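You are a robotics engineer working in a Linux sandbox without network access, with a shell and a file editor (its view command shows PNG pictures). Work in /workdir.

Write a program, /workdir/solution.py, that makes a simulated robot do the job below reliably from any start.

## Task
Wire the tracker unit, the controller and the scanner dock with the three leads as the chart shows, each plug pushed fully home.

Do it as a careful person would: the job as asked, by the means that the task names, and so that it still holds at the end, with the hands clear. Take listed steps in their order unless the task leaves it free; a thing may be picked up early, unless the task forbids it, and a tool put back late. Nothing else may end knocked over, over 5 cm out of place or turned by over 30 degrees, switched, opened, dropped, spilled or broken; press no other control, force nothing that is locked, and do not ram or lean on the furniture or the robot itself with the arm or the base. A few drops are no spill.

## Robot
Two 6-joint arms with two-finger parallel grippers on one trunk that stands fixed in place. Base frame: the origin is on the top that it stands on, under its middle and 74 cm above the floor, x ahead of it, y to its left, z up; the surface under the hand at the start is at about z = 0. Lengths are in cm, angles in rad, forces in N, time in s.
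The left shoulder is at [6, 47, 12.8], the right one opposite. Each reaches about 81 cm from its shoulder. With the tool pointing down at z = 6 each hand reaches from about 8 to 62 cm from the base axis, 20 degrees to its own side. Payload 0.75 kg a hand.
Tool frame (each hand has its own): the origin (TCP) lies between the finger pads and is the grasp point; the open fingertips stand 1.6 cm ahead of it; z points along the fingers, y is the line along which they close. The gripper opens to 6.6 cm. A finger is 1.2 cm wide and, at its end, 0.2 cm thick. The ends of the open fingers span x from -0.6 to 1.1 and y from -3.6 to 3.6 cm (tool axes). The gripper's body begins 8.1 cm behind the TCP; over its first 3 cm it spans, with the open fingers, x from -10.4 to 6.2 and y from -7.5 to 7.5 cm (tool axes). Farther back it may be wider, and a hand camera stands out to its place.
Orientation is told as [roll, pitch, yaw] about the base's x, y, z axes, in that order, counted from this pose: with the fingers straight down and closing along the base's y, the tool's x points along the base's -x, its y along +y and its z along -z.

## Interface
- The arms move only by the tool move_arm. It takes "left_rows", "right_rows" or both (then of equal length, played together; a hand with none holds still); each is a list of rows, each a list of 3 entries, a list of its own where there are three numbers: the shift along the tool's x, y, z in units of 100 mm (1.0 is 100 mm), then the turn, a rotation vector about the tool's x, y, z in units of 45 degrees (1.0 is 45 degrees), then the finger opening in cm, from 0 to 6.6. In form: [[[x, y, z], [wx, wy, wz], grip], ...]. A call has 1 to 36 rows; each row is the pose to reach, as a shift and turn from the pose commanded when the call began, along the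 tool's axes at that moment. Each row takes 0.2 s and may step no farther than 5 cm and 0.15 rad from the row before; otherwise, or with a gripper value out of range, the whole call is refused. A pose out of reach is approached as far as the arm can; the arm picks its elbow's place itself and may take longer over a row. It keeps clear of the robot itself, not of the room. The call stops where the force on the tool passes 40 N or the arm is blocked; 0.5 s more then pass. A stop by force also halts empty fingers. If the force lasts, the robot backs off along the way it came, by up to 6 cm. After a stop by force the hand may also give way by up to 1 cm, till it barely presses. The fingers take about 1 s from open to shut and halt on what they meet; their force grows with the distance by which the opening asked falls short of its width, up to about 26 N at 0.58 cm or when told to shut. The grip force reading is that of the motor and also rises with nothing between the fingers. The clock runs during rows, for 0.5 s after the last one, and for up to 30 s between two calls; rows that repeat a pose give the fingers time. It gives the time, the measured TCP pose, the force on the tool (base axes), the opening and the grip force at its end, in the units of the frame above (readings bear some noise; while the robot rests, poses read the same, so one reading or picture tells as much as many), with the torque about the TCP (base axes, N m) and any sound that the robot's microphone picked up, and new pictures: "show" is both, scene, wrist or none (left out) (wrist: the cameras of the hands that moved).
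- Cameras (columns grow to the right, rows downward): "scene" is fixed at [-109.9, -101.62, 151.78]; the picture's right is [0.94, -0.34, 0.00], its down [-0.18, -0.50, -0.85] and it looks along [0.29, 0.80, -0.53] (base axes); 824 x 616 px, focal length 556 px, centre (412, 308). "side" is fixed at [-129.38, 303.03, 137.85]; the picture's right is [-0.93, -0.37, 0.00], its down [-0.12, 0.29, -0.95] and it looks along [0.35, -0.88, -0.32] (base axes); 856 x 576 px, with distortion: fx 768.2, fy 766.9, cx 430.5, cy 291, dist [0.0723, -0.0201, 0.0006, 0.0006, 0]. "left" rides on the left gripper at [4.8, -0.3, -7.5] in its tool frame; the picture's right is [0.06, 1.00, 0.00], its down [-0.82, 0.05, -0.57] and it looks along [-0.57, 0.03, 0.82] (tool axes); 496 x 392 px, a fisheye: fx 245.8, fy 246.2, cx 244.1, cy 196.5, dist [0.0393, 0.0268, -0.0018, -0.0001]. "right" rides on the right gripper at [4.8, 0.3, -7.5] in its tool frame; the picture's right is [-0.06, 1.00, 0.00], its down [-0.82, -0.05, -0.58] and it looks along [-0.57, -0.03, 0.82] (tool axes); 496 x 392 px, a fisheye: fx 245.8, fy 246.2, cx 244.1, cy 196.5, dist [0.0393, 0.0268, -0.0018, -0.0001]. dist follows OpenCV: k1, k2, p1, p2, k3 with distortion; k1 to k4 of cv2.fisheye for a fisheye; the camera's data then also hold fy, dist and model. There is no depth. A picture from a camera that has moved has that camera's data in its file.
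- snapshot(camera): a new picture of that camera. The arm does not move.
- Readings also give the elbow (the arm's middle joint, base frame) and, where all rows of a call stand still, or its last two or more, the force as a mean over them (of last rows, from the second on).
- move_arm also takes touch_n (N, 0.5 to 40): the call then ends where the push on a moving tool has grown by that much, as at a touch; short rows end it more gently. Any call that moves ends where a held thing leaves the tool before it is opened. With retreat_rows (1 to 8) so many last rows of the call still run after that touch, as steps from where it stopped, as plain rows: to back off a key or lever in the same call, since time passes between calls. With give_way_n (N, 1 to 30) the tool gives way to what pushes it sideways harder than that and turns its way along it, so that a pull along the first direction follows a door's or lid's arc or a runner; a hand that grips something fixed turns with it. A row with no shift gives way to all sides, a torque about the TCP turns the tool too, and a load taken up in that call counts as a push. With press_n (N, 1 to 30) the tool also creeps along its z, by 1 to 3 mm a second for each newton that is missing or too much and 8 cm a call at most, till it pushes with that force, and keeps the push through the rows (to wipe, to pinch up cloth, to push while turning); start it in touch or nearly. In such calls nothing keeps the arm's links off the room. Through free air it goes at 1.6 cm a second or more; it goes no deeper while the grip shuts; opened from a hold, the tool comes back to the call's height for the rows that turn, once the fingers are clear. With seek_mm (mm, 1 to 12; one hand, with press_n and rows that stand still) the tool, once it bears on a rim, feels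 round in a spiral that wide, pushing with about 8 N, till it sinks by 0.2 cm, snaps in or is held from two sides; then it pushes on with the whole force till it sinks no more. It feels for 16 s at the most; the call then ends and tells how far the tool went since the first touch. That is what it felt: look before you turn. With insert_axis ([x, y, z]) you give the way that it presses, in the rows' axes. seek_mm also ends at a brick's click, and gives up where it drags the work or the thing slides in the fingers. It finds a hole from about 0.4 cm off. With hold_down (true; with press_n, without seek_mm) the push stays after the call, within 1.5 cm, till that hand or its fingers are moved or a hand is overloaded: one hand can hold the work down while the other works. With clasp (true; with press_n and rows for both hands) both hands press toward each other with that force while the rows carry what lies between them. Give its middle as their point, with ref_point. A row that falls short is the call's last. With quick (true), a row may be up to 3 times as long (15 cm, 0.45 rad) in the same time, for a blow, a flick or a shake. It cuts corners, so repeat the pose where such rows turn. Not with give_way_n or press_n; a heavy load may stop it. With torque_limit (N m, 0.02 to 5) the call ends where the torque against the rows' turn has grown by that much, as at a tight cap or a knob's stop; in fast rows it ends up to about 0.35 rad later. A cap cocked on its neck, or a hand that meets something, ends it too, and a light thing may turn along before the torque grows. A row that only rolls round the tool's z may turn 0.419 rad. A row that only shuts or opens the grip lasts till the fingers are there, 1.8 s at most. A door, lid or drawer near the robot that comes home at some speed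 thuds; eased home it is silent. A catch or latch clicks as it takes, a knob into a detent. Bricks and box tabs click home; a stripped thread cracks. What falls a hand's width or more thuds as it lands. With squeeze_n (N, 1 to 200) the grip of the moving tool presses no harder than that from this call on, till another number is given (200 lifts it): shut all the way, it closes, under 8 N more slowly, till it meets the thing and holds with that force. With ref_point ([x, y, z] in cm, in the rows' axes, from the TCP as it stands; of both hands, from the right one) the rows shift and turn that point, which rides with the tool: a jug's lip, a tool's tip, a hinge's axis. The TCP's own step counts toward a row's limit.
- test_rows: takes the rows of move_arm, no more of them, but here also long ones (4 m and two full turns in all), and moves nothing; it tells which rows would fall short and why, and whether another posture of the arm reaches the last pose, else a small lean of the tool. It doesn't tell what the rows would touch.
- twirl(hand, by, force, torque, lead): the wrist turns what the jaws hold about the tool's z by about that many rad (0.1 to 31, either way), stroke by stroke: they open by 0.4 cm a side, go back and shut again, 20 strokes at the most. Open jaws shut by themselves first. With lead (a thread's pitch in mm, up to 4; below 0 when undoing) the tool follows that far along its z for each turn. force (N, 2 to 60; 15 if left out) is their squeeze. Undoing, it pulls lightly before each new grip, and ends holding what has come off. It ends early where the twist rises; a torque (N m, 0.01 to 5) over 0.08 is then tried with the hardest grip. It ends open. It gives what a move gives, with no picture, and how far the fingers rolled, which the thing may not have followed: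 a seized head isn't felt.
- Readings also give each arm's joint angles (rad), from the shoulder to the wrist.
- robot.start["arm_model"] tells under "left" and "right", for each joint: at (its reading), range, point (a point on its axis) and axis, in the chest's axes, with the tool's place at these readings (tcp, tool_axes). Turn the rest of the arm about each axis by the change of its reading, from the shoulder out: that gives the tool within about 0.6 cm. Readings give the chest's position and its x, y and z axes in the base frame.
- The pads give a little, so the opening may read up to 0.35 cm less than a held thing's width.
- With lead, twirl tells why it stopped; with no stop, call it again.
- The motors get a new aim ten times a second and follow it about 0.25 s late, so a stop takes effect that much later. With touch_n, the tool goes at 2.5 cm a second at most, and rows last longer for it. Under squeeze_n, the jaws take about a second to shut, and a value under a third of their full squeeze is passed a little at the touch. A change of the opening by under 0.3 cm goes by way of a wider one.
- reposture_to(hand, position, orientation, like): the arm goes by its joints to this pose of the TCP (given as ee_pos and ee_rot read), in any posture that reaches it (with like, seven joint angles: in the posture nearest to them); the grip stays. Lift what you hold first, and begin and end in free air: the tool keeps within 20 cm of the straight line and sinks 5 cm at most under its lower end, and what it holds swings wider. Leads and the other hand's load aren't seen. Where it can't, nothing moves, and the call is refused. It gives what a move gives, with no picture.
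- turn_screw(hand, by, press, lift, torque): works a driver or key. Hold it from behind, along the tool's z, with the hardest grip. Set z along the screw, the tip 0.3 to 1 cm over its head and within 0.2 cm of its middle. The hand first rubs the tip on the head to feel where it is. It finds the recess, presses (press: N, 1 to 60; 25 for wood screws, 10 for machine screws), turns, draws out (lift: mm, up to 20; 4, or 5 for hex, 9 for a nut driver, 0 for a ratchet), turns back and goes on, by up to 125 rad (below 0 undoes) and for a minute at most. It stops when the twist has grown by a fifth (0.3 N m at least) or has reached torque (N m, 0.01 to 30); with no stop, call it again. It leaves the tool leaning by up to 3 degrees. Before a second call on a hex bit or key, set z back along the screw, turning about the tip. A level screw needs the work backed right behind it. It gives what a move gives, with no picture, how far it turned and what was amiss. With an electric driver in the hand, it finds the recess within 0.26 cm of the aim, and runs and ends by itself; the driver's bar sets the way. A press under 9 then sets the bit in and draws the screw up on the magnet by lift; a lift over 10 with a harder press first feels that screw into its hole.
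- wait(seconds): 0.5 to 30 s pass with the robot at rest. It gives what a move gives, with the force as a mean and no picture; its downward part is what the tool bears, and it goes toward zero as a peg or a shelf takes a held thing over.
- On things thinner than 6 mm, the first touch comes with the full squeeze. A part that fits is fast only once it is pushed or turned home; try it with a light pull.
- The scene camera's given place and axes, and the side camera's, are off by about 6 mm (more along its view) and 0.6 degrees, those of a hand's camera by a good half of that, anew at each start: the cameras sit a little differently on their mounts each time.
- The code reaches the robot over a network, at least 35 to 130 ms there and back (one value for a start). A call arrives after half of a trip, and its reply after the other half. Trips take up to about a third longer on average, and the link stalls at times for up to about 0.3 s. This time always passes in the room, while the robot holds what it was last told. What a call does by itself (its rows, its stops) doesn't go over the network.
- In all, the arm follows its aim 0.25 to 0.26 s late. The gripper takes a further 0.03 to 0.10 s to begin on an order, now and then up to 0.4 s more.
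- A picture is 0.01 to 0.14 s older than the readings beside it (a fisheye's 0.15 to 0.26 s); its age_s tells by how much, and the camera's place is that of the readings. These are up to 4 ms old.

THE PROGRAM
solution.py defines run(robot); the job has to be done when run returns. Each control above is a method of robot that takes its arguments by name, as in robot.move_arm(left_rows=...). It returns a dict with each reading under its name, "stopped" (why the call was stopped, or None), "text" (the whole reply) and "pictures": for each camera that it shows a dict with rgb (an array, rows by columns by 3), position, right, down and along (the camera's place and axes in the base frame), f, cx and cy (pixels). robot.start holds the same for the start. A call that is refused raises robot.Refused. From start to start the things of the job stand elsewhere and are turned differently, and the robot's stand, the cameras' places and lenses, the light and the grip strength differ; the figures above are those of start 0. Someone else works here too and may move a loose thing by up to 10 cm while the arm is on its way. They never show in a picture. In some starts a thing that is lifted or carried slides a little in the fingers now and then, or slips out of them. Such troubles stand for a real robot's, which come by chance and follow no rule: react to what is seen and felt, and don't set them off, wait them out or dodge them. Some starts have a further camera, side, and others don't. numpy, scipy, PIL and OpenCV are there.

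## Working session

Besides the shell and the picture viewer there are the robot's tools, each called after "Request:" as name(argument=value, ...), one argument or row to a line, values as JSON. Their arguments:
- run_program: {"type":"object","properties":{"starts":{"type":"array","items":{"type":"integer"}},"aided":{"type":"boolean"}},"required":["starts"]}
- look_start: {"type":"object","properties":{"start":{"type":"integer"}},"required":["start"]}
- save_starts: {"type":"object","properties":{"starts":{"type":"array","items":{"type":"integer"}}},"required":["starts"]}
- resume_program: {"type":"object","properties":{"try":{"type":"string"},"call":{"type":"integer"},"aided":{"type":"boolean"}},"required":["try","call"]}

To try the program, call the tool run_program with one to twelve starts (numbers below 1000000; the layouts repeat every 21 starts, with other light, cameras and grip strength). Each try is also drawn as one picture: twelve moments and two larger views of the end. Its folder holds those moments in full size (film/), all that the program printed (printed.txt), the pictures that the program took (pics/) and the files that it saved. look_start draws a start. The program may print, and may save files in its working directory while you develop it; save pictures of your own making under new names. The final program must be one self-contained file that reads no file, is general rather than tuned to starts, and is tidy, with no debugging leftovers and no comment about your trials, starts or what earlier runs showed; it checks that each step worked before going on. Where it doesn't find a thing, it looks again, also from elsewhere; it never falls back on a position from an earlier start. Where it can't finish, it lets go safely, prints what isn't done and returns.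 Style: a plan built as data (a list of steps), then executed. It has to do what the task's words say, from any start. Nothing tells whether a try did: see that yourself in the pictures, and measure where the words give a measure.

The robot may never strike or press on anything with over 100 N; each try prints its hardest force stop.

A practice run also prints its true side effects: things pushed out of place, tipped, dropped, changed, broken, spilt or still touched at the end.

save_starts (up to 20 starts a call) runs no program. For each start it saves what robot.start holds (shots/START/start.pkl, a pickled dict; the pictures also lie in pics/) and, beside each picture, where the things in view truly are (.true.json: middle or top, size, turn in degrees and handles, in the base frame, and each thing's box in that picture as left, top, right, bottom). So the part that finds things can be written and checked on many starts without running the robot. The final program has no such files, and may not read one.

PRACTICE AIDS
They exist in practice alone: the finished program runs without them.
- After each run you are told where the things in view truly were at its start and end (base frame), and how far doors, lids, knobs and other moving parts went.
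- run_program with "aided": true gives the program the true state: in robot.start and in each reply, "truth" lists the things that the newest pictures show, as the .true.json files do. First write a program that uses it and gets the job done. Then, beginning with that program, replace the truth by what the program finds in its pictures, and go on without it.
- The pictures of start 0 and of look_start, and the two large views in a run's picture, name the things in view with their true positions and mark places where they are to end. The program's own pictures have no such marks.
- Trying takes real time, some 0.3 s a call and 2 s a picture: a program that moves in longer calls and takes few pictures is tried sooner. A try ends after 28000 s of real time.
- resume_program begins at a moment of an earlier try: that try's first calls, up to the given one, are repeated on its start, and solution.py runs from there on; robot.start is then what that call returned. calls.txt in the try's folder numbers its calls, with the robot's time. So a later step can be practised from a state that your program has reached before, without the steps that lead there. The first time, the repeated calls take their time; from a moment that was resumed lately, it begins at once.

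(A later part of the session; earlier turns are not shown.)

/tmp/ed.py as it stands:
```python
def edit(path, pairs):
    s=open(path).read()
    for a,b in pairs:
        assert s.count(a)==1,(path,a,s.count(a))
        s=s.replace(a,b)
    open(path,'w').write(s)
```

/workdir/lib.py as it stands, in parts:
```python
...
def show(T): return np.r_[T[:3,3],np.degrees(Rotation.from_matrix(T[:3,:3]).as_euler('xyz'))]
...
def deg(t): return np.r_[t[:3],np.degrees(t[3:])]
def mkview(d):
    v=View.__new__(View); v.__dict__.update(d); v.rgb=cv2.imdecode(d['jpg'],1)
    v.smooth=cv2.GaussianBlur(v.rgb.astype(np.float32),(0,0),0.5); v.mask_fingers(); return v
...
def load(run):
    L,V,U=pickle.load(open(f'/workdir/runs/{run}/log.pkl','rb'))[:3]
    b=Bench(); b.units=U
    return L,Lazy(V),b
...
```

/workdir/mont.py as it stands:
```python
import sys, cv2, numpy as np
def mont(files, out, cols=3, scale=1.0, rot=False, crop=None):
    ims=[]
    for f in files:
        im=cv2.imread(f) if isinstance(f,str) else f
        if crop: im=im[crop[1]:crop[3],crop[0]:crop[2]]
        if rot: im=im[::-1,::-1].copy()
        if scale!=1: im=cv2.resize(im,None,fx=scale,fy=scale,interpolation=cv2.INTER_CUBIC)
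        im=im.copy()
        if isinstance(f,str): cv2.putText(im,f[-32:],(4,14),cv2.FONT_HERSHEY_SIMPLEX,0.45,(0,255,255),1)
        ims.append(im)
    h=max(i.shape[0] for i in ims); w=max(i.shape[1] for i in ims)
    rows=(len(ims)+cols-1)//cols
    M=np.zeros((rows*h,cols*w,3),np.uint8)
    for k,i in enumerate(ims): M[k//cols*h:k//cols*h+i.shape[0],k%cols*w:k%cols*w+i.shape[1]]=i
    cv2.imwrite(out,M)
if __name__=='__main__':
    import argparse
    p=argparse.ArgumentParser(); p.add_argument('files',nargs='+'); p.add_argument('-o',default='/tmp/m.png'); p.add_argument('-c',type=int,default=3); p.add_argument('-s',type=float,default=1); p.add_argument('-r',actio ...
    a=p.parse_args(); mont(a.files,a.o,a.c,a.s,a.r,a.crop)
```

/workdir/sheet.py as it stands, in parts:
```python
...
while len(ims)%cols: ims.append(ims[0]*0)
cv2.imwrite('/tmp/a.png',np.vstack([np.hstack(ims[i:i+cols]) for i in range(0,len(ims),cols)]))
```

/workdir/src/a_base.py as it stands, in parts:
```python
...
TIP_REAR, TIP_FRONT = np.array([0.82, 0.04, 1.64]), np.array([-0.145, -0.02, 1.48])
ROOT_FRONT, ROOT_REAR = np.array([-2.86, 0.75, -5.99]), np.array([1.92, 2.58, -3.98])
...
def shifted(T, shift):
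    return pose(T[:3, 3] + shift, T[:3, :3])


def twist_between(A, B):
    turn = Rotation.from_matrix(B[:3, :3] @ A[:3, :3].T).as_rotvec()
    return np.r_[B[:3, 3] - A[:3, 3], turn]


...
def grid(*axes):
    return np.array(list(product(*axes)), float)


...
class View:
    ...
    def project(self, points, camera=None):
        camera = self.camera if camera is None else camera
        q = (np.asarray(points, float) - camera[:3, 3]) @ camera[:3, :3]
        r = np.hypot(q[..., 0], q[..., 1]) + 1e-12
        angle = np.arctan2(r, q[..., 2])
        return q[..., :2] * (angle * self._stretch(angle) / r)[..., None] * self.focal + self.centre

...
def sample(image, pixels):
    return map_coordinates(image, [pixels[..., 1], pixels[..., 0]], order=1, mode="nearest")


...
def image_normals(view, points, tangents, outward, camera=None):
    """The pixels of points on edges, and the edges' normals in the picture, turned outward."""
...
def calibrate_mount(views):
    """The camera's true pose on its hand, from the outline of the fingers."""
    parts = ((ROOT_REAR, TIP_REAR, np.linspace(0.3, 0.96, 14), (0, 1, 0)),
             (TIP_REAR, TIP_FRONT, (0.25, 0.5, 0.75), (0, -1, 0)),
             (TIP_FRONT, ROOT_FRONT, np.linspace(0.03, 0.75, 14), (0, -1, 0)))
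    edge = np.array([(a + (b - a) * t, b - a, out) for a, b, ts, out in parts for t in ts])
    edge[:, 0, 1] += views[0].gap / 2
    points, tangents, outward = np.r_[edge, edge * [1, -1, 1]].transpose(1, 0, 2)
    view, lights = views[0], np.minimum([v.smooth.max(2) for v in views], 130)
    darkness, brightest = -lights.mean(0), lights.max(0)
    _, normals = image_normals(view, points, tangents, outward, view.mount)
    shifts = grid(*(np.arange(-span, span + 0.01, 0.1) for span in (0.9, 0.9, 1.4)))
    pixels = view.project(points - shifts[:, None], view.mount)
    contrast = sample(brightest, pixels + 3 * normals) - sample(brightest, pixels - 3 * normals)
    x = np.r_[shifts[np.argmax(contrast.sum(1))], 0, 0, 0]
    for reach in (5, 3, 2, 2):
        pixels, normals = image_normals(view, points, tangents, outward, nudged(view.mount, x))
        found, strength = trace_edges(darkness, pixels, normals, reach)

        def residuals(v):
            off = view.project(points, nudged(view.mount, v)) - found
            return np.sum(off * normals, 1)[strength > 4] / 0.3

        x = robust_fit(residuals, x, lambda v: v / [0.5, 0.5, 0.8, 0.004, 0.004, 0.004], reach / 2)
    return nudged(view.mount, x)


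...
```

```bash
cd /workdir; sed -n 360,700p src/d_job.py
```

```text
    def centre(self, name, tool, spread):
        """Corrects the open fingers' place round the plug by sight, and keeps them off the table.
        Tells whether they stand right."""
        hand, rise = self.hand, 0.0
        for rounds_left in range(4, -1, -1):
            view = self.look()
            plug, share = fit_plug(view, self.wiring[name], self.seen[name], spread)
            if share < 0.5:
                return False
            self.seen[name] = lying(plug)
            miss = (self.seen[name] @ tool - view.tool)[:3, 3]
            if hand.rests_on_something:
                rise = max(rise, -miss[2]) + 0.12
            elif np.linalg.norm(miss + (0, 0, rise)) < (0.17 if rounds_left > 1 else 0.4):
                return rise < 0.5
            if rounds_left:
                hand.settle(shifted(self.seen[name] @ tool, (0, 0, rise)), speed=1.0)
        return False

    def tow(self, name, grasp):
        """Pinches a cable, with the fingertips on the table, and takes it to the grasp's spot."""
        hand, frame, colour = grasp.hand, grasp.frame, self.wiring[name]
        self.tried.append(frame @ grasp.tool)
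        hand.travel(shifted(frame @ grasp.tool, (0, 0, 4)), grasp.opening)
        self.note_leads(self.look(), colour)
        offsets = np.linspace(-1.5, 1.5, 31)
        strip = box_points((-1, 1), (-0.2, 0.2), (0, 0))
        amounts = [self.littered(place(frame, strip + (0, y, 0)), [colour]) for y in offsets]
        goal = frame @ pose((0, offsets[np.argmax(amounts)], 0)) @ grasp.tool
        hand.move(shifted(goal, (0, 0, 0.8)), speed=1.0)
        hand.lower(shifted(goal, (0, 0, -1.4)), 0.2)
        self.pinch(grasp.held)
        self.lay_down(name, grasp.spot)

    def pinch(self, held):
        self.hand.set_grip(0)
        if self.hand.gap < EMPTY_GAP:
            raise Trouble("the fingers closed on nothing")
        self.hold = inverse(held)

    def carry(self, name, goal, height):
        """Takes the held plug to a pose of the tool, past the units and the plugs in them."""
        hand, lead = self.hand, LEADS[self.wiring[name]]
        points = np.r_[hand_points(hand.gap), place(self.hold, np.r_[lead.pin, lead.body][::3])]
        start = hand.tool
        margin = min(1.0, self.bench.clearance([start, goal], points) - 0.2)
        room = min(1.5, hand.room(start, hand.gap), hand.room(goal, hand.gap)) - 0.5
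        for level, ahead in product((height, 9, 11, SAFE_HEIGHT), (0, -4, 4, -8, 8, 12)):
            via = shifted(start, (ahead, 0, 0))
            poses = line(start, via, 2.5) + hand.way_over(via, goal, level)
            if (self.bench.clearance(poses, points) > margin
                    and all(hand.room(T, hand.gap) > room for T in poses) and hand.reaches(poses)):
                hand.move(*poses)
                return
        raise Trouble("there is no free way for the plug")

    def lay_down(self, name, spot):
        hand = self.hand
        goal = spot @ inverse(self.hold)
        self.carry(name, shifted(goal, (0, 0, 2)), 4)
        self.look()
        hand.lower(shifted(goal, (0, 0, 0.25)), 0.4)
        self.release(3.5)
        self.lift()

    def release(self, opening):
        self.hold = None
        self.hand.set_grip(opening)

    def aim(self, name, depth, offset=(0, 0)):
        """The tool's pose that puts the held plug's tip this deep into the socket."""
        length = LEADS[self.wiring[name]].length
        return self.bench.socket(name) @ pose((depth - length, *offset)) @ inverse(self.hold)

    def push(self, name, stance, depth, force, offset):
        """Pushes along the socket's axis with the tool turned as in the stance; the fingers swivel
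        on the plug only to stay off the unit. Returns the tip's place."""
        hand = self.hand
        pinched = place(self.hold, place(inverse(self.hold), PAD) * [1, 0, 0])
        point = place(self.aim(name, depth, offset), pinched)
        for swivel in np.arange(0, 0.3, 0.03):
            goal = pose(point, stance[:3, :3] @ euler(0, -swivel, 0)) @ pose(-pinched)
            if self.bench.clearance([goal], hand_points(hand.gap)) > 0.45:
                break
        hand.bear(goal, force * self.bench.socket(name)[:3, 0], point)
        return self.see_held(name)

    def well_held(self):
        pad = place(inverse(self.hold), PAD)
        slant = np.arccos(np.clip(self.hold[:3, 0] @ WORKING_GRASP[0, :3], -1, 1))
        return -2.7 < pad[0] < -1.1 and abs(pad[2]) < 0.7 and slant < 0.3

    def inserted(self, name):
        """Whether the plug, as last seen, has half of its pin in the socket or more."""
        plug = inverse(self.bench.socket(name)) @ self.seen[name]
        depth, *aside = place(plug, (LEADS[self.wiring[name]].length / 2, 0, 0))
        return depth > 0 and np.hypot(*aside) < 0.8

    def enter(self, name):
        """Aims the tip at the hole and pushes lightly until it is in. Returns the tip's place."""
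        hand = self.hand
        self.entered.add(name)
        self.see_held(name)
        hand.poise(self.aim(name, -1.2))
        self.see_held(name)
        for offset in np.array(AIM_OFFSETS) + (0, LEADS[self.wiring[name]].rise):
            if not self.well_held():
                raise Trouble("the plug has shifted in the fingers")
            for _ in range(4):
                hand.poise(self.aim(name, -0.6, offset))
                if np.linalg.norm(self.see_held(name)[1:] - offset) < 0.13:
                    break
            stance = self.aim(name, 0)
            for force in (1.5, 4.5, 8):
                tip = self.push(name, stance, 0.3, force, offset)
                if tip[0] > 0.22:
                    return tip
                if tip[0] < 0.1 and np.linalg.norm(tip[1:]) > 0.3:
                    break
            self.push(name, stance, -0.7, 0, offset)
        raise Trouble("the plug does not find the hole")

    def drive_home(self, name, tip):
        """Pushes harder and harder until the plug has snapped in and goes no further, then lets
        go of it. Tells whether it got that far."""
        hand, length = self.hand, LEADS[self.wiring[name]].length
        stance, offset = self.aim(name, 0), np.clip(tip[1:], -0.15, 0.15)
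        force, home = 4.0, False
        while force <= GREATEST_PUSH and not home:
            before, tip = tip, self.push(name, stance, min(tip[0] + 0.3, length), force, offset)
            advance = tip[0] - before[0]
            home = force >= FIRM_PUSH and advance < 0.06 and tip[0] > length - 0.3
            force = max(force + (3 if advance < 0.15 else 0.3), FIRM_PUSH * ("snap" in hand.heard))
            if not self.well_held():
                home = False
                break
        self.push(name, stance, tip[0], 0, offset)
        if not self.inserted(name):
            raise Trouble("the plug does not go in")
        self.release(3.2)
        return home

    def depth_short(self, name):
        """How far the plug stands out from its home in the socket; None if it is not there."""
        colour, socket, view = self.wiring[name], self.bench.socket(name), self.look()
        for out in np.arange(0, LEADS[colour].length, 0.8):
            plug, share = fit_plug(view, colour, socket @ pose((-out, 0, 0)), IN_SOCKET)
            seat = (inverse(socket) @ plug)[:3, 3]
            if share > 0.6 and np.hypot(*seat[1:]) < 0.8:
                self.seen[name] = plug
                return -seat[0] - 0.7 * seat[2]  # taken along the line of sight to the axis
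        return None

    def seat(self, name):
        """With the open hand at a socket: grasps the plug that sticks in it and pushes it home."""
        self.bench.plugged.pop(name, None)
        self.hand.settle(lying(self.seen[name]) @ WORKING_GRASP, speed=1.0)
        if not self.centre(name, WORKING_GRASP, IN_SOCKET):
            raise Trouble("the plug has left the socket")
        self.pinch(WORKING_GRASP)
        return self.drive_home(name, self.see_held(name))

    def confirm(self, name, pushed_home):
        """Sees that the plug is home, pushing it again if it is not, and lifts the hand."""
        for allowed in (0.125, 0.16, 0.2, 0.25):
            short = self.depth_short(name)
            if short is None:
                break
            if pushed_home and short < allowed:
                self.bench.plugged[name] = self.wiring[name]
                self.lift()
                return
            pushed_home = self.seat(name)
        raise Trouble("the plug is not home")

    def lift(self):
        hand, tool = self.hand, self.hand.tool
        if tool[2, 3] < SAFE_HEIGHT - 1:
            near = self.bench.clearance([tool], hand_points(hand.gap)) < 1.5
            hand.move(shifted(tool, (-0.8 * near, 0, 3)),
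                      hand.raised(shifted(tool, (-1.2 * near, 0, 3)), SAFE_HEIGHT), speed=1.5)

    def look_at_socket(self, name):
        self.use(self.hands_for(name)[0])
        self.hand.travel(shifted(self.bench.socket(name) @ WORKING_GRASP, (-2, 0, 6)), 4.0)
        self.bench.plugged.pop(name, None)

    # ---- steps

    def connect(self, name):
        if name in self.bench.plugged:
            return
        if name in self.entered:
            self.look_at_socket(name)
            if self.depth_short(name) is not None:
                self.confirm(name, False)
                return
        for _ in range(8):
            plug = self.find(name)
            grasp = self.choose_grasp(name, 0.8)
            tow = None if grasp else self.choose_tow(name)
            if tow:
                self.tow(name, tow)
                self.seen[name] = shifted(plug, 7 * toward(plug, tow.spot))
                continue
            grasp = grasp or self.choose_grasp(name, 0.2)
            if grasp is None:
                raise Trouble("no hand can take the plug where it lies")
            if not self.approach(name, grasp):
                continue
            self.pinch(grasp.held)
            self.hand.move(shifted(self.hand.tool, (0, 0, 1.2)), speed=0.4)
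            if grasp.spot is not None:
                self.lay_down(name, grasp.spot)
                self.seen[name] = grasp.spot
                continue
            self.see_held(name)
            self.carry(name, self.aim(name, -1.8), 8)
            self.confirm(name, self.drive_home(name, self.enter(name)))
            return
        raise Trouble("the plug could not be taken")

    def clear(self, name):
        """Sees that the cable from a socket does not lie against the foot of the nearer arm."""
        hand, socket, colour = self.hands_for(name)[0], self.bench.socket(name), self.wiring[name]
        self.use(hand)
        for _ in range(8):
            hand.travel(socket @ tool_pose((-8.5, 0, 13), 0, 0.3))
            self.clutter[colour][:] = 0
            self.note_leads(self.look(), colour)
            cable = TABLE[self.clutter[colour] > 0.5]
            near = cable[hand.from_foot(cable) < FOOT_MARGIN]
            if len(near) < 3:
                return
            self.tow(name, self.choose_pull(name, pose(near.mean(0))))
        raise Trouble("the lead lies against the arm's foot")

    def check(self, name):
        if name in self.bench.plugged:
            self.look_at_socket(name)
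            self.confirm(name, True)

    def put_aside(self, name):
        """Draws the held plug back from the units and lays it down if there is a good place."""
        hand = self.hand
        if self.bench.clearance([hand.tool], hand_points(2)) < 6:
            hand.move(shifted(hand.tool, (-3, 0, 0)), speed=0.7)
        plug = hand.tool @ self.hold
        spot = self.choose_spot(self.free_spots(name, plug), hand, hand.tool, inverse(self.hold))
        if spot is not None:
            self.lay_down(name, spot)
            self.seen[name] = spot

    def let_go(self, name):
        """Lays down what the hand holds, unless it sticks in its socket, and lifts the hand."""
        hand = self.hand
        if self.hold is not None and name not in self.bench.plugged:
            self.seen[name] = hand.tool @ self.hold
            if self.inserted(name):
                self.hold = None
            elif hand.gap > EMPTY_GAP:
                with reported("while laying the plug aside"):
                    self.put_aside(name)
        if self.hold is not None and hand.gap > EMPTY_GAP:
            with reported("while lowering the plug"):
                height = (hand.tool @ self.hold)[2, 3]
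                hand.lower(shifted(hand.tool, (0, 0, min(0, 1.2 - height))), 0.4)
        with reported("while lifting the hand"):
            self.release(max(hand.grip, 3.5))
            self.lift()

    def withdraw(self):
        for hand in self.hands:
            with reported(f"while withdrawing the {hand.name} hand"):
                hand.travel(hand.rest)


# -------------------------------------------------------------------------------------- plan

Step = namedtuple("Step", "action socket")
TRIES = 5


def make_plan(job):
    """The steps. A plug that lies where another lead will hang goes before that lead. Otherwise
    the longest lead is last, and the plugs nearest to the trunk are first."""
    sockets = {name: job.bench.socket(name) for name in job.wiring}
    plugs = {name: job.seen.get(name, sockets[name]) @ MIDDLE for name in job.wiring}

    def cost(name):
        total = 0.002 * min(distance(plugs[name], np.eye(4)), 25)
        for other in job.wiring:
            x, y, _ = place(inverse(sockets[name]), plugs[other][:3, 3])
            if job.wiring[other] == job.wiring[name]:
                total += 0.002 * distance(sockets[name], sockets[other])
            elif other in waiting:
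                total += np.clip(1 + x / 25, 0, 1) * np.clip(1.5 - abs(y) / 5, 0, 1)
        return total

    waiting, order = list(job.wiring), []
    while waiting:
        order.append(min(waiting, key=cost))
        waiting.remove(order[-1])
    outer = [name for name in order if job.hands_for(name)[0].radius(sockets[name]) < 30]
    return ([Step("connect", name) for name in order] + [Step("clear", name) for name in outer]
            + [Step("check", name) for name in order])


def execute(job, plan):
    """Runs the steps. One that fails is tried again after the other connections."""
    queue, failures = deque(plan), Counter()
    while queue:
        action, name = queue.popleft()
        try:
            getattr(job, action)(name)
        except Trouble as trouble:
            print(f"{action} {name}: {trouble}")
            job.let_go(name)
            failures[name] += 1
            if failures[name] < TRIES:
                connections = [step for step in queue if step.action == "connect"]
                checks = [step for step in plan if step.action != "connect"]
                queue = deque(connections + [Step("connect", name)] + checks)


def run(robot):
    job = Job(robot)
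    with reported("stopped"):
        job.survey()
        job.read_chart()
        job.search(LEADS)
        execute(job, make_plan(job))
    job.withdraw()
    missing = [name for name in job.wiring if name not in job.bench.plugged]
    if missing or not job.wiring:
        print("not connected:", ", ".join(missing) or "all three leads")
    else:
        print("all three leads are connected")
```

```bash
cd /workdir; cat /tmp/cal.py /tmp/cal_data.py; cat lib.py; cat src/dbg.py; cat mk.sh; cat /tmp/ed.py
```

```text
import sys; sys.path.insert(0,'/workdir')
from lib import *
from multiprocessing import Pool
D=pickle.load(open('/tmp/cal.pkl','rb'))
def coarse(views,cap,floor,off):
    parts = ((ROOT_REAR, TIP_REAR, np.linspace(0.3, 0.96, 14), (0, 1, 0)),
             (TIP_REAR, TIP_FRONT, (0.25, 0.5, 0.75), (0, -1, 0)),
             (TIP_FRONT, ROOT_FRONT, np.linspace(0.03, 0.75, 14), (0, -1, 0)))
    edge = np.array([(a + (b - a) * t, b - a, out) for a, b, ts, out in parts for t in ts])
    edge[:, 0, 1] += views[0].gap / 2
    points, tangents, outward = np.r_[edge, edge * [1, -1, 1]].transpose(1, 0, 2)
    view=views[0]
    _, normals = image_normals(view, points, tangents, outward, view.mount)
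    shifts = grid(*(np.arange(-span, span + 0.01, 0.1) for span in (1.1, 0.9, 1.4)))
    pixels = view.project(points - shifts[:, None], view.mount)
    score=0
    for v in views:
        g=np.log(v.smooth.max(2)+10)
        score=score+np.clip(sample(g,pixels+off*normals)-sample(g,pixels-off*normals),floor,cap).mean(1)/cap/len(views)
    k=np.argmax(score); far=np.linalg.norm((shifts-shifts[k])*(1,1.5,0.7),axis=1)>0.6
    return shifts[k],score[k],score[far].max()
def one(e):
    run,h,ds=e; vs=[mkview(d) for d in ds]; old=vs[0].mount.copy()
    for v in vs: v.mount=vs[3].mount
    out=[]
    for cap,floor,off in ((0.3,-0.15,2.5),(0.2,-0.2,2.5),(0.2,-0.1,2),(0.4,-0.4,2.5)):
        s,a,b=coarse(vs,cap,floor,off); out.append(np.r_[vs[3].mount[:3,3]+s-old[:3,3],a,b])
    return run,h,np.array(out)
with Pool(4) as p: R=p.map(one,D)
A=np.array([r[2] for r in R])
for j in range(A.shape[1]):
    a=A[:,j]; print(j,'median off',np.median(a[:,:3],0),'score min/med',a[:,3].min().round(2),np.median(a[:,3]).round(2),'lead over rival min',np.sort(a[:,3]-a[:,4])[:5].round(2))
    for r in R:
        if np.abs(r[2][j,:3]).max()>0.3: print('   ',r[0],r[1],r[2][j])
import sys,glob; sys.path.insert(0,'/workdir')
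from lib import *
D=[]
for f in sorted(glob.glob('runs/0[12][0-9]_*/log.pkl')):
    run=f.split('/')[1]
    if run<'019' or run[:3]=='026' and 0: continue
    try: L,V,b=load(run)
    except Exception as e: print(run,e); continue
    ks=[k for k in sorted(V) if k<=18]
    for h in ('left','right'):
        ds=[dict.__getitem__(V,k) for k in ks if dict.__getitem__(V,k)['hand']==h]
        if len(ds)==4: D.append((run,h,ds))
pickle.dump(D,open('/tmp/cal.pkl','wb')); print(len(D))
import pickle, sys, os
for f in ('a_base','b_plug','b_chart','c_hand','d_job'):
    exec(compile(open(f'/workdir/src/{f}.py').read(),f,'exec'))
from mont import mont
np.set_printoptions(precision=3, suppress=True, linewidth=200)
def show(T): return np.r_[T[:3,3],np.degrees(Rotation.from_matrix(T[:3,:3]).as_euler('xyz'))]
def showt(T): return np.r_[T[:3,3],np.degrees(Rotation.from_matrix(T[:3,:3]@FINGERS_DOWN).as_euler('xyz'))]
def deg(t): return np.r_[t[:3],np.degrees(t[3:])]
def mkview(d):
    v=View.__new__(View); v.__dict__.update(d); v.rgb=cv2.imdecode(d['jpg'],1)
    v.smooth=cv2.GaussianBlur(v.rgb.astype(np.float32),(0,0),0.5); v.mask_fingers(); return v
class Lazy(dict):
    def __getitem__(s,k): return mkview(dict.__getitem__(s,k))
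def load(run):
    L,V,U=pickle.load(open(f'/workdir/runs/{run}/log.pkl','rb'))[:3]
    b=Bench(); b.units=U
    return L,Lazy(V),b
def draw(v,pts,c=None,S=4,size=120):
    P=[v.project(p) for p in pts]
    if c is None: c=P[0].mean(0).astype(int)
    im=cv2.resize(cv2.getRectSubPix(v.rgb[...,::-1].copy(),(size,size),(float(c[0])-.5,float(c[1])-.5)),None,fx=S,fy=S,interpolation=cv2.INTER_CUBIC)
    for p,col in zip(P,[(0,0,255),(255,255,0),(255,0,255),(0,255,0)]*3):
        for q in p: cv2.circle(im,tuple(np.round((q-c+size/2+.5)*S-.5).astype(int)),1,col,-1)
    return im


import pickle, time, functools, traceback
np.set_printoptions(precision=2, suppress=True, linewidth=200)
def show(T): return np.r_[T[:3,3],np.degrees(Rotation.from_matrix(T[:3,:3]).as_euler('xyz'))]
def showt(T): return np.r_[T[:3,3],np.degrees(lean_of(T))]
def deg(t): return np.r_[t[:3],np.degrees(t[3:])]
TR=open('trace.txt','w'); LOG=[]; VIEWS={}; JOB=[]
def ncall(): return len(LOG)
def tr(*a): print('%4d'%ncall(),*a,file=TR,flush=True)
class Logged:
    def __init__(s, robot): s.r=robot; s.start=robot.start; s.Refused=robot.Refused; s.last=robot.start
    def __getattr__(s, n):
        f=getattr(s.r,n)
        def g(**k):
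            try: r=f(**k)
            except s.r.Refused as e:
                LOG.append((n,k,str(e))); tr('REFUSED',n,e); raise
            LOG.append((n,k,{a:b for a,b in r.items() if a!='pictures'}))
            if n=='move_arm':
                s.last=r
                if r.get('heard'): tr('   SOUND',r['heard'])
                if r['stopped']: tr('   STOPPED',r['stopped'])
                for l in r['text'].split('\n'):
                    if 'out of reach' in l: tr('   ',l[:60],'...',l[-90:])
            return r
        return g
def wrap(cls,name,post=None,pre=None):
    f=getattr(cls,name)
    def g(self,*a,**k):
        if pre: pre(self,*a,**k)
        r=f(self,*a,**k)
        if post: post(self,r,*a,**k)
        return r
    setattr(cls,name,g)
PENDING=[]
def pack(n,v):
    d={k:x for k,x in v.__dict__.items() if k not in('rgb','smooth','hidden')}
    d['jpg']=cv2.imencode('.jpg',v.rgb,[1,97])[1]; VIEWS[n]=d
def keep(h,v):
    v.hand=h.name; PENDING.append((ncall(),v))
    while len(PENDING)>(9 if ncall()<24 else 2): pack(*PENDING.pop(0))
wrap(Hand,'snap',keep)
NLOC=[0]
wrap(Bench,'locate',lambda s,r,*a: NLOC.__setitem__(0,r))
QS=[0]; _fp=fit_plug
def fit_plug(*a,**k):
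    r=_fp(*a,**k); QS[0]=r[1]; return r
def force(j): 
    l=j.hand.robot.last; return np.array(l.get(j.hand.name+'_mean force',l[j.hand.name+'_ft_force']))
wrap(Job,'survey',lambda j,r: tr('units',[show(T)[[0,1,5]] for T in j.bench.units.values()],[show(h.mount)[:3] for h in j.hands]))
wrap(Job,'read_chart',lambda j,r: tr('wiring',j.wiring))
wrap(Job,'search',lambda j,r,*a: tr('search',a[1:],{n:show(T)[[0,1,5]] for n,T in j.seen.items() if n not in j.bench.plugged}))
wrap(Job,'connect',pre=lambda j,n,*a,**k: tr('===== connect',n,a,k,'t=%.0f'%j.hand.robot.last['time_s']))
wrap(Job,'check',pre=lambda j,n: tr('===== check',n))
wrap(Job,'let_go',pre=lambda j,n: tr('===== let_go',n,traceback.format_exc().split('\n')[-2]))
wrap(Job,'nearest_plug',lambda j,r,*a: tr('  plug',None if r is None else show(r),'loc',NLOC[0],'tool',showt(j.hand.tool)))
def trg(j,g,n,*a):
    if g is None: tr(' grasp none',a)
    else: tr(' grasp' if a else ' TOW',a,g.hand.name,showt(g.frame@g.tool),'along %.1f open %.1f room %.1f'%(place(g.tool,PAD)[0],g.opening,g.hand.room(g.frame@g.tool,g.opening)),None if g.spot is None else show(g.spot)[[0,1,5]])
wrap(Job,'choose_grasp',trg); wrap(Job,'choose_tow',trg); wrap(Job,'choose_pull',lambda j,g,c,p: (tr(' PULL contact',p[:3,3]),trg(j,g,c)))
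wrap(Job,'clear',pre=lambda j,n: tr('===== clear',n))
wrap(Hand,'from_foot',lambda h,r,p: tr('  from foot %.2f loc %d'%(r.min(initial=99),NLOC[0])))
wrap(Job,'centre',lambda j,r,n,tool,*a: tr('  centre',r,show(j.seen[n]),'q %.2f'%QS[0],'off',deg(twist_between(j.hand.tool,j.seen[n]@tool)),'F',force(j)))
wrap(Job,'pinch',lambda j,r,*a: tr('  pinch',j.hand.gap,showt(j.hand.tool),force(j)))
wrap(Job,'see_held',lambda j,t,n: tr('  held q %.2f loc %d pad'%(QS[0],NLOC[0]),place(inverse(j.hold),PAD),'rot',show(WORKING_GRASP@j.hold)[4:],'tip',t,show(inverse(j.bench.socket(n))@j.seen[n])[4:],'F',force(j),j.hand.gap))
wrap(Job,'push',pre=lambda j,n,st,*a: tr(' push',np.round(a[:2],2),np.array(a[2:])))
wrap(Job,'depth_short',lambda j,r,n: tr('  short',r if r is None else round(r,2),'q %.2f loc %d'%(QS[0],NLOC[0]),show(inverse(j.bench.socket(n))@j.seen[n])))
wrap(Job,'lay_down',lambda j,r,*a: tr('  laid',showt(j.hand.tool),force(j)))
wrap(Job,'__init__',lambda j,r,*a: JOB.append(j))
_run=run
def run(robot):
    robot=Logged(robot)
    try: _run(robot)
    finally:
        while PENDING: pack(*PENDING.pop(0))
        pickle.dump((LOG,VIEWS,JOB[0].bench.units),open('log.pkl','wb'))
cat src/a_base.py src/b_plug.py src/b_chart.py src/c_hand.py src/d_job.py > solution.py
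if [ "$1" != clean ]; then cat src/dbg.py >> solution.py; fi
if [ -n "$2" ]; then cat src/$2.py >> solution.py; fi
python3 -m py_compile solution.py
def edit(path, pairs):
    s=open(path).read()
    for a,b in pairs:
        assert s.count(a)==1,(path,a,s.count(a))
        s=s.replace(a,b)
    open(path,'w').write(s)
```

```bash
cd /workdir; cat > /tmp/calov.py <<'E'
import sys; sys.path.insert(0,'/workdir')
from lib import *
D=pickle.load(open('/tmp/cal.pkl','rb'))
def edgepts(gap):
    parts = ((ROOT_REAR, TIP_REAR, np.linspace(0.3, 0.96, 14), (0, 1, 0)),
             (TIP_REAR, TIP_FRONT, (0.25, 0.5, 0.75), (0, -1, 0)),
             (TIP_FRONT, ROOT_FRONT, np.linspace(0.03, 0.75, 14), (0, -1, 0)))
    edge = np.array([(a + (b - a) * t, b - a, out) for a, b, ts, out in parts for t in ts])
    edge[:, 0, 1] += gap / 2
    return np.r_[edge, edge * [1, -1, 1]].transpose(1, 0, 2)
run,h=sys.argv[1:3]; alt=np.array(eval(sys.argv[3]))
ds=[e[2] for e in D if e[0]==run and e[1]==h][0]
vs=[mkview(d) for d in ds]
old=vs[0].mount; print(show(old),show(vs[3].mount))
P=edgepts(vs[0].gap)[0]
ims=[]
for v in vs:
    im=cv2.resize(v.rgb[150:,:,::-1],None,fx=2,fy=2,interpolation=cv2.INTER_CUBIC)
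    for M,c in ((old,(0,0,255)),(shifted(old,alt),(0,255,0))):
        for q in v.project(P,M): cv2.circle(im,tuple(np.round((q-(0,150)+.5)*2-.5).astype(int)),1,c,-1)
    ims.append(im)
cv2.imwrite('/tmp/a.png',np.vstack([np.hstack(ims[:2]),np.hstack(ims[2:])]))
E
python3 /tmp/calov.py 028_start60 right "(-0.27,0.18,0.89)"
```

```text
[  4.829   0.361  -7.535 -35.001  -0.331  93.384] [  4.756   0.24   -7.441 -35.088   0.105  93.399]
```

View /tmp/a.png

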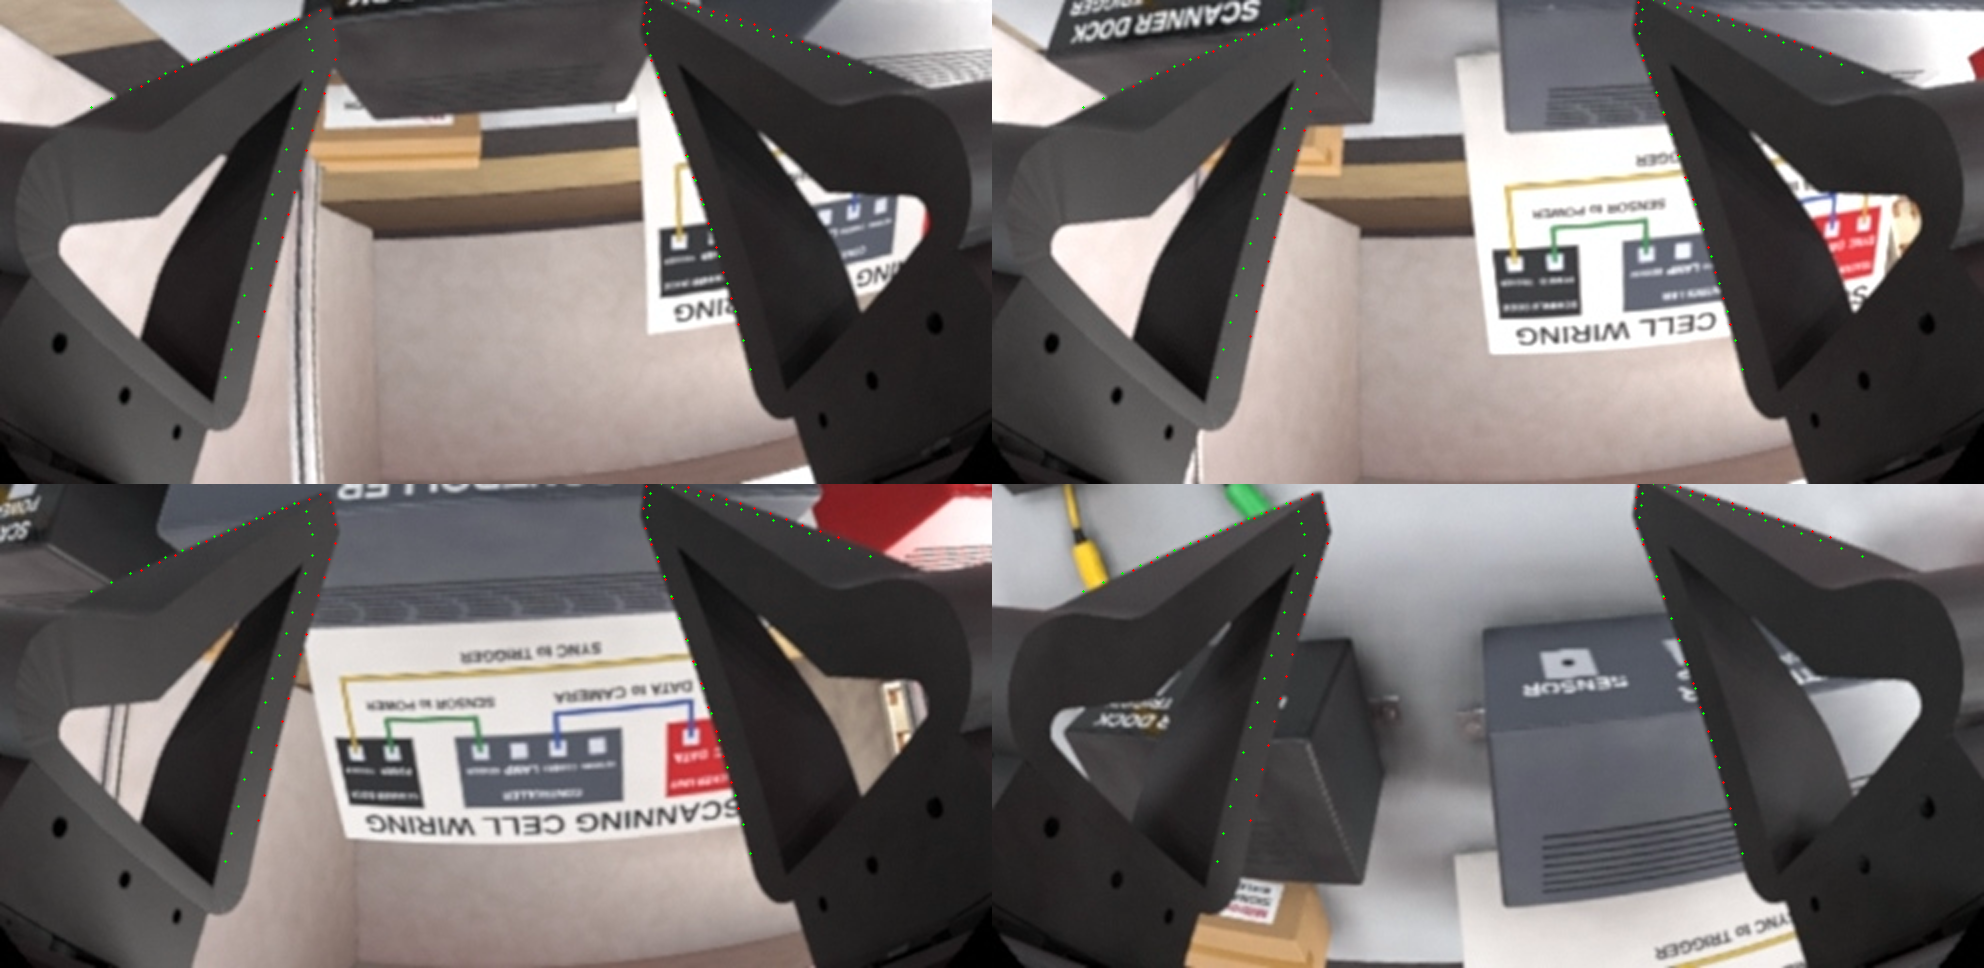

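```bash
cd /workdir; cat > /tmp/cal.py <<'E'
import sys; sys.path.insert(0,'/workdir')
from lib import *
from multiprocessing import Pool
D=pickle.load(open('/tmp/cal.pkl','rb'))
VAR=[(0.3,2,12,0.0),(0.3,2,12,0.5),(0.3,2,12,1.0),(0.4,2,12,0.7),(0.3,2.5,12,0.7),(0.5,2.5,12,0.7),(0.2,2,12,0.7)]
def coarse(views):
    parts = ((ROOT_REAR, TIP_REAR, np.linspace(0.3, 0.96, 14), (0, 1, 0)),
             (TIP_REAR, TIP_FRONT, (0.25, 0.5, 0.75), (0, -1, 0)),
             (TIP_FRONT, ROOT_FRONT, np.linspace(0.03, 0.75, 14), (0, -1, 0)))
    edge = np.array([(a + (b - a) * t, b - a, out) for a, b, ts, out in parts for t in ts])
    edge[:, 0, 1] += views[0].gap / 2
    points, tangents, outward = np.r_[edge, edge * [1, -1, 1]].transpose(1, 0, 2)
    view=views[0]
    _, normals = image_normals(view, points, tangents, outward, view.mount)
    shifts = grid(*(np.arange(-span, span + 0.01, 0.1) for span in (1.1, 0.9, 1.4)))
    pixels = view.project(points - shifts[:, None], view.mount)
    G={o:np.array([sample(np.log(v.smooth.max(2)+10),pixels+o*normals) for v in views]) for o in (-2.5,-2,2,2.5,12)}
    out=[]
    for cap,off,far_,w in VAR:
        score=(np.clip(G[off]-G[-off],-cap,cap)-w*np.clip(G[12]-G[off],-cap,cap).mean(0).clip(0)).mean((0,2))/cap
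        k=np.argmax(score); far=np.linalg.norm((shifts-shifts[k])*(1,1.5,0.7),axis=1)>0.6
        out.append(np.r_[shifts[k],score[k],score[far].max()])
    return np.array(out)
def one(e):
    run,h,ds=e; vs=[mkview(d) for d in ds]; old=vs[0].mount.copy()
    for v in vs: v.mount=vs[3].mount
    o=coarse(vs); raw=old[:3,3]-vs[3].mount[:3,3]; o[:,:3]-=raw
    return run,h,o,raw
with Pool(2) as p: R=p.map(one,D)
A=np.array([r[2] for r in R]); raw=np.array([r[3] for r in R]); print('shift mean',raw.mean(0),'sd',raw.std(0),'max',np.abs(raw).max(0)); print(np.corrcoef(raw.T))
for j in range(A.shape[1]):
    a=A[:,j]; print(VAR[j],'median off',np.median(a[:,:3],0),'score min/med',a[:,3].min().round(2),np.median(a[:,3]).round(2),'lead over rival min',np.sort(a[:,3]-a[:,4])[:5].round(2))
    for r in R:
        if np.abs(r[2][j,:3]).max()>0.3: print('   ',r[0],r[1],r[2][j])
E
time python3 /tmp/cal.py
```

```text
shift mean [-0.019  0.01  -0.084] sd [0.253 0.182 0.379] max [0.873 0.64  1.145]
[[ 1.     0.008 -0.586]
 [ 0.008  1.     0.055]
 [-0.586  0.055  1.   ]]
(0.3, 2, 12, 0.0) median off [ 0.022  0.013 -0.064] score min/med 0.68 0.91 lead over rival min [0.   0.02 0.03 0.03 0.04]
    028_start60 left [ 0.25  -0.485 -0.801  0.944  0.827]
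    028_start60 right [-0.273  0.179  0.894  0.756  0.755]
(0.3, 2, 12, 0.5) median off [ 0.035  0.012 -0.165] score min/med 0.61 0.84 lead over rival min [0.04 0.07 0.09 0.1  0.11]
    020_start3 left [ 0.082  0.019 -0.313  0.915  0.632]
    024_start38 left [ 0.072  0.044 -0.379  0.841  0.656]
    025_start39 left [ 0.041  0.147 -0.339  0.854  0.634]
    026_start3 left [ 0.099  0.01  -0.314  0.888  0.64 ]
    027_start51 left [ 0.099  0.076 -0.341  0.895  0.591]
    027_start52 right [ 0.067  0.015 -0.327  0.685  0.5  ]
    028_start55 left [ 0.059  0.054 -0.303  0.897  0.669]
    028_start60 left [ 0.35  -0.485 -1.201  0.836  0.576]
    028_start89 left [ 0.015 -0.028 -0.3    0.929  0.592]
(0.3, 2, 12, 1.0) median off [ 0.037  0.011 -0.196] score min/med 0.54 0.79 lead over rival min [0.02 0.06 0.1  0.12 0.13]
    020_start3 left [ 0.082  0.019 -0.313  0.873  0.53 ]
    022_start20 left [ 0.093 -0.02  -0.381  0.844  0.52 ]
    024_start26 left [ 0.026 -0.017 -0.321  0.81   0.5  ]
    024_start38 left [ 0.072  0.044 -0.379  0.76   0.493]
    025_start39 left [ 0.041  0.147 -0.339  0.789  0.477]
    025_start47 right [ 0.074  0.    -0.441  0.625  0.419]
    026_start3 left [ 0.099  0.01  -0.314  0.839  0.56 ]
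    027_start51 left [ 0.099  0.076 -0.341  0.858  0.532]
    027_start52 right [ 0.067  0.015 -0.327  0.635  0.405]
    028_start55 left [ 0.059  0.054 -0.303  0.855  0.492]
    028_start60 left [ 0.35  -0.485 -1.201  0.753  0.465]
    028_start89 left [ 0.015 -0.028 -0.3    0.879  0.538]
(0.4, 2, 12, 0.7) median off [ 0.033  0.012 -0.153] score min/med 0.58 0.8 lead over rival min [0.04 0.06 0.09 0.11 0.12]
    020_start3 left [ 0.082  0.019 -0.313  0.887  0.532]
    026_start3 left [ 0.099  0.01  -0.314  0.842  0.569]
    027_start52 right [ 0.067  0.015 -0.327  0.643  0.46 ]
    028_start60 left [ 0.35  -0.485 -1.201  0.799  0.541]
    028_start89 left [ 0.015 -0.028 -0.3    0.9    0.543]
(0.3, 2.5, 12, 0.7) median off [ 0.037  0.011 -0.163] score min/med 0.6 0.85 lead over rival min [0.04 0.07 0.07 0.07 0.08]
    020_start3 left [ 0.082  0.019 -0.313  0.911  0.631]
    023_start13 left [-0.016  0.096 -0.304  0.828  0.567]
    024_start26 left [ 0.026 -0.017 -0.321  0.891  0.653]
    024_start27 left [ 0.073  0.044 -0.325  0.934  0.661]
    024_start29 left [ 0.019  0.093 -0.341  0.94   0.602]
    024_start38 left [ 0.072  0.044 -0.479  0.851  0.698]
    025_start37 left [ 0.066  0.104 -0.344  0.939  0.601]
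    025_start39 left [ 0.041  0.147 -0.439  0.863  0.678]
    025_start47 right [ 0.074  0.    -0.341  0.724  0.524]
    026_start3 left [ 0.099  0.01  -0.314  0.899  0.655]
    027_start45 left [ 0.032  0.021 -0.388  0.884  0.64 ]
    027_start52 right [ 0.067  0.015 -0.327  0.678  0.484]
    028_start54 left [ 0.062  0.04  -0.322  0.904  0.671]
    028_start60 left [ 0.25  -0.485 -0.901  0.82   0.592]
    028_start89 left [ 0.015 -0.028 -0.4    0.926  0.616]
(0.5, 2.5, 12, 0.7) median off [ 0.033  0.012 -0.131] score min/med 0.6 0.81 lead over rival min [0.05 0.05 0.07 0.07 0.07]
    020_start3 left [ 0.082  0.019 -0.313  0.893  0.6  ]
    024_start38 left [ 0.072  0.044 -0.379  0.812  0.676]
    025_start39 left [ 0.041  0.147 -0.339  0.829  0.639]
    026_start3 left [ 0.099  0.01  -0.314  0.868  0.639]
    027_start52 right [ 0.067  0.015 -0.327  0.646  0.462]
    028_start60 left [ 0.25  -0.485 -0.901  0.811  0.581]
    028_start89 left [ 0.015 -0.028 -0.3    0.904  0.596]
(0.2, 2, 12, 0.7) median off [ 0.04   0.012 -0.214] score min/med 0.59 0.83 lead over rival min [0.04 0.09 0.09 0.12 0.13]
    019_start3 left [ 0.094  0.038 -0.397  0.904  0.543]
    020_start17 left [ 0.031  0.123 -0.309  0.791  0.549]
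    020_start3 left [ 0.082  0.019 -0.313  0.894  0.58 ]
    022_start20 left [ 0.093 -0.02  -0.381  0.872  0.56 ]
    023_start13 left [-0.016  0.096 -0.304  0.769  0.502]
    024_start26 left [ 0.026 -0.017 -0.321  0.867  0.566]
    024_start27 left [ 0.073  0.044 -0.325  0.915  0.587]
    024_start29 left [ 0.019  0.093 -0.341  0.933  0.531]
    024_start38 left [ 0.072  0.044 -0.479  0.833  0.581]
    025_start37 left [ 0.066  0.104 -0.344  0.921  0.527]
    025_start39 left [ 0.041  0.147 -0.339  0.841  0.589]
    025_start39 right [ 0.082  0.048 -0.386  0.658  0.47 ]
    025_start47 right [ 0.074  0.    -0.441  0.69   0.467]
    026_start3 left [ 0.099  0.01  -0.414  0.88   0.553]
    027_start45 left [ 0.032  0.021 -0.388  0.874  0.568]
    027_start51 left [ 0.099  0.076 -0.341  0.893  0.57 ]
    027_start52 right [ 0.067  0.015 -0.327  0.693  0.446]
    028_start54 right [ 0.086 -0.056 -0.372  0.836  0.517]
    028_start55 left [ 0.059  0.054 -0.303  0.887  0.578]
    028_start60 left [ 0.35  -0.485 -1.201  0.784  0.519]
    028_start89 left [ 0.015 -0.028 -0.4    0.915  0.511]
real	1m18.562s
user	2m22.178s
sys	0m10.964s
```

```bash
cd /workdir; cp -r src old/src_028; cat > /tmp/e1.py <<'E'
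from ed import edit
edit('src/a_base.py',[
('''    view, lights = views[0], np.minimum([v.smooth.max(2) for v in views], 130)
    darkness, brightest = -lights.mean(0), lights.max(0)
    _, normals = image_normals(view, points, tangents, outward, view.mount)
    shifts = grid(*(np.arange(-span, span + 0.01, 0.1) for span in (0.9, 0.9, 1.4)))
    pixels = view.project(points - shifts[:, None], view.mount)
    contrast = sample(brightest, pixels + 3 * normals) - sample(brightest, pixels - 3 * normals)
    x = np.r_[shifts[np.argmax(contrast.sum(1))], 0, 0, 0]
    for reach in (5, 3, 2, 2):
''','''    view, lights = views[0], np.array([v.smooth.max(2) for v in views])
    _, normals = image_normals(view, points, tangents, outward, view.mount)
    shifts = grid(*(np.arange(-span, span + 0.01, 0.1) for span in (0.8, 0.8, 1.8)))
    shifts = shifts @ view.mount[:3, :3].T
    pixels = view.project(points - shifts[:, None], view.mount)
    levels = [[sample(np.log(light + 10), pixels + k * normals) for light in lights]
              for k in (-2, 2, 12)]
    step, further_step = np.clip(np.diff(levels, axis=0), -0.4, 0.4).mean(1)
    score = step - 0.7 * further_step.clip(0)  # the outline is the outermost step to the light
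    x = np.r_[shifts[np.argmax(score.sum(1))], 0, 0, 0]
    darkness = -np.minimum(lights, 130).mean(0)
    for reach in (4, 3, 2, 2):
'''),
])
E
PYTHONPATH=/tmp python3 /tmp/e1.py
cat > /tmp/cal2.py <<'E'
import sys; sys.path.insert(0,'/workdir')
from lib import *
import lib
from multiprocessing import Pool
D=pickle.load(open('/tmp/cal.pkl','rb'))
_rf=lib.robust_fit; S={}
def rf(res,x,*a,**k):
    x=_rf(res,x,*a,**k); r=res(x); S['n']=len(r); S['good']=np.sum(np.abs(r)<2); S['rms']=np.sqrt(np.mean(np.minimum(r*r,9))); return x
lib.robust_fit=rf
def one(e):
    run,h,ds=e; vs=[mkview(d) for d in ds]; old=vs[0].mount.copy()
    for v in vs: v.mount=vs[3].mount
    M=calibrate_mount(vs)
    return run,h,np.r_[deg(twist_between(old,M)),S['n'],S['good'],S['rms']]
with Pool(2) as p: R=p.map(one,D)
A=np.array([r[2] for r in R]); print(np.median(np.abs(A),0), A.min(0), A.max(0)); print(np.sort(A[:,7])[:20])
for r in R:
    if np.abs(r[2][:3]).max()>0.04 or r[2][7]<50: print(*r)
E
time python3 /tmp/cal2.py
```

```text
[ 0.001  0.003  0.001  0.012  0.009  0.008 62.    62.     0.646] [-0.003 -0.525 -0.904 -0.415 -0.064 -1.605 61.    56.     0.36 ] [ 0.306  0.013  0.005  0.067  0.032  0.037 62.    62.     1.141]
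[56. 57. 57. 57. 58. 58. 58. 59. 59. 59. 59. 59. 59. 59. 59. 59. 59. 60. 60. 60.]
028_start60 left [ 0.306 -0.525 -0.904 -0.415 -0.064 -1.605 62.    62.     0.55 ]
real	0m32.049s
user	0m55.564s
sys	0m4.096s
```

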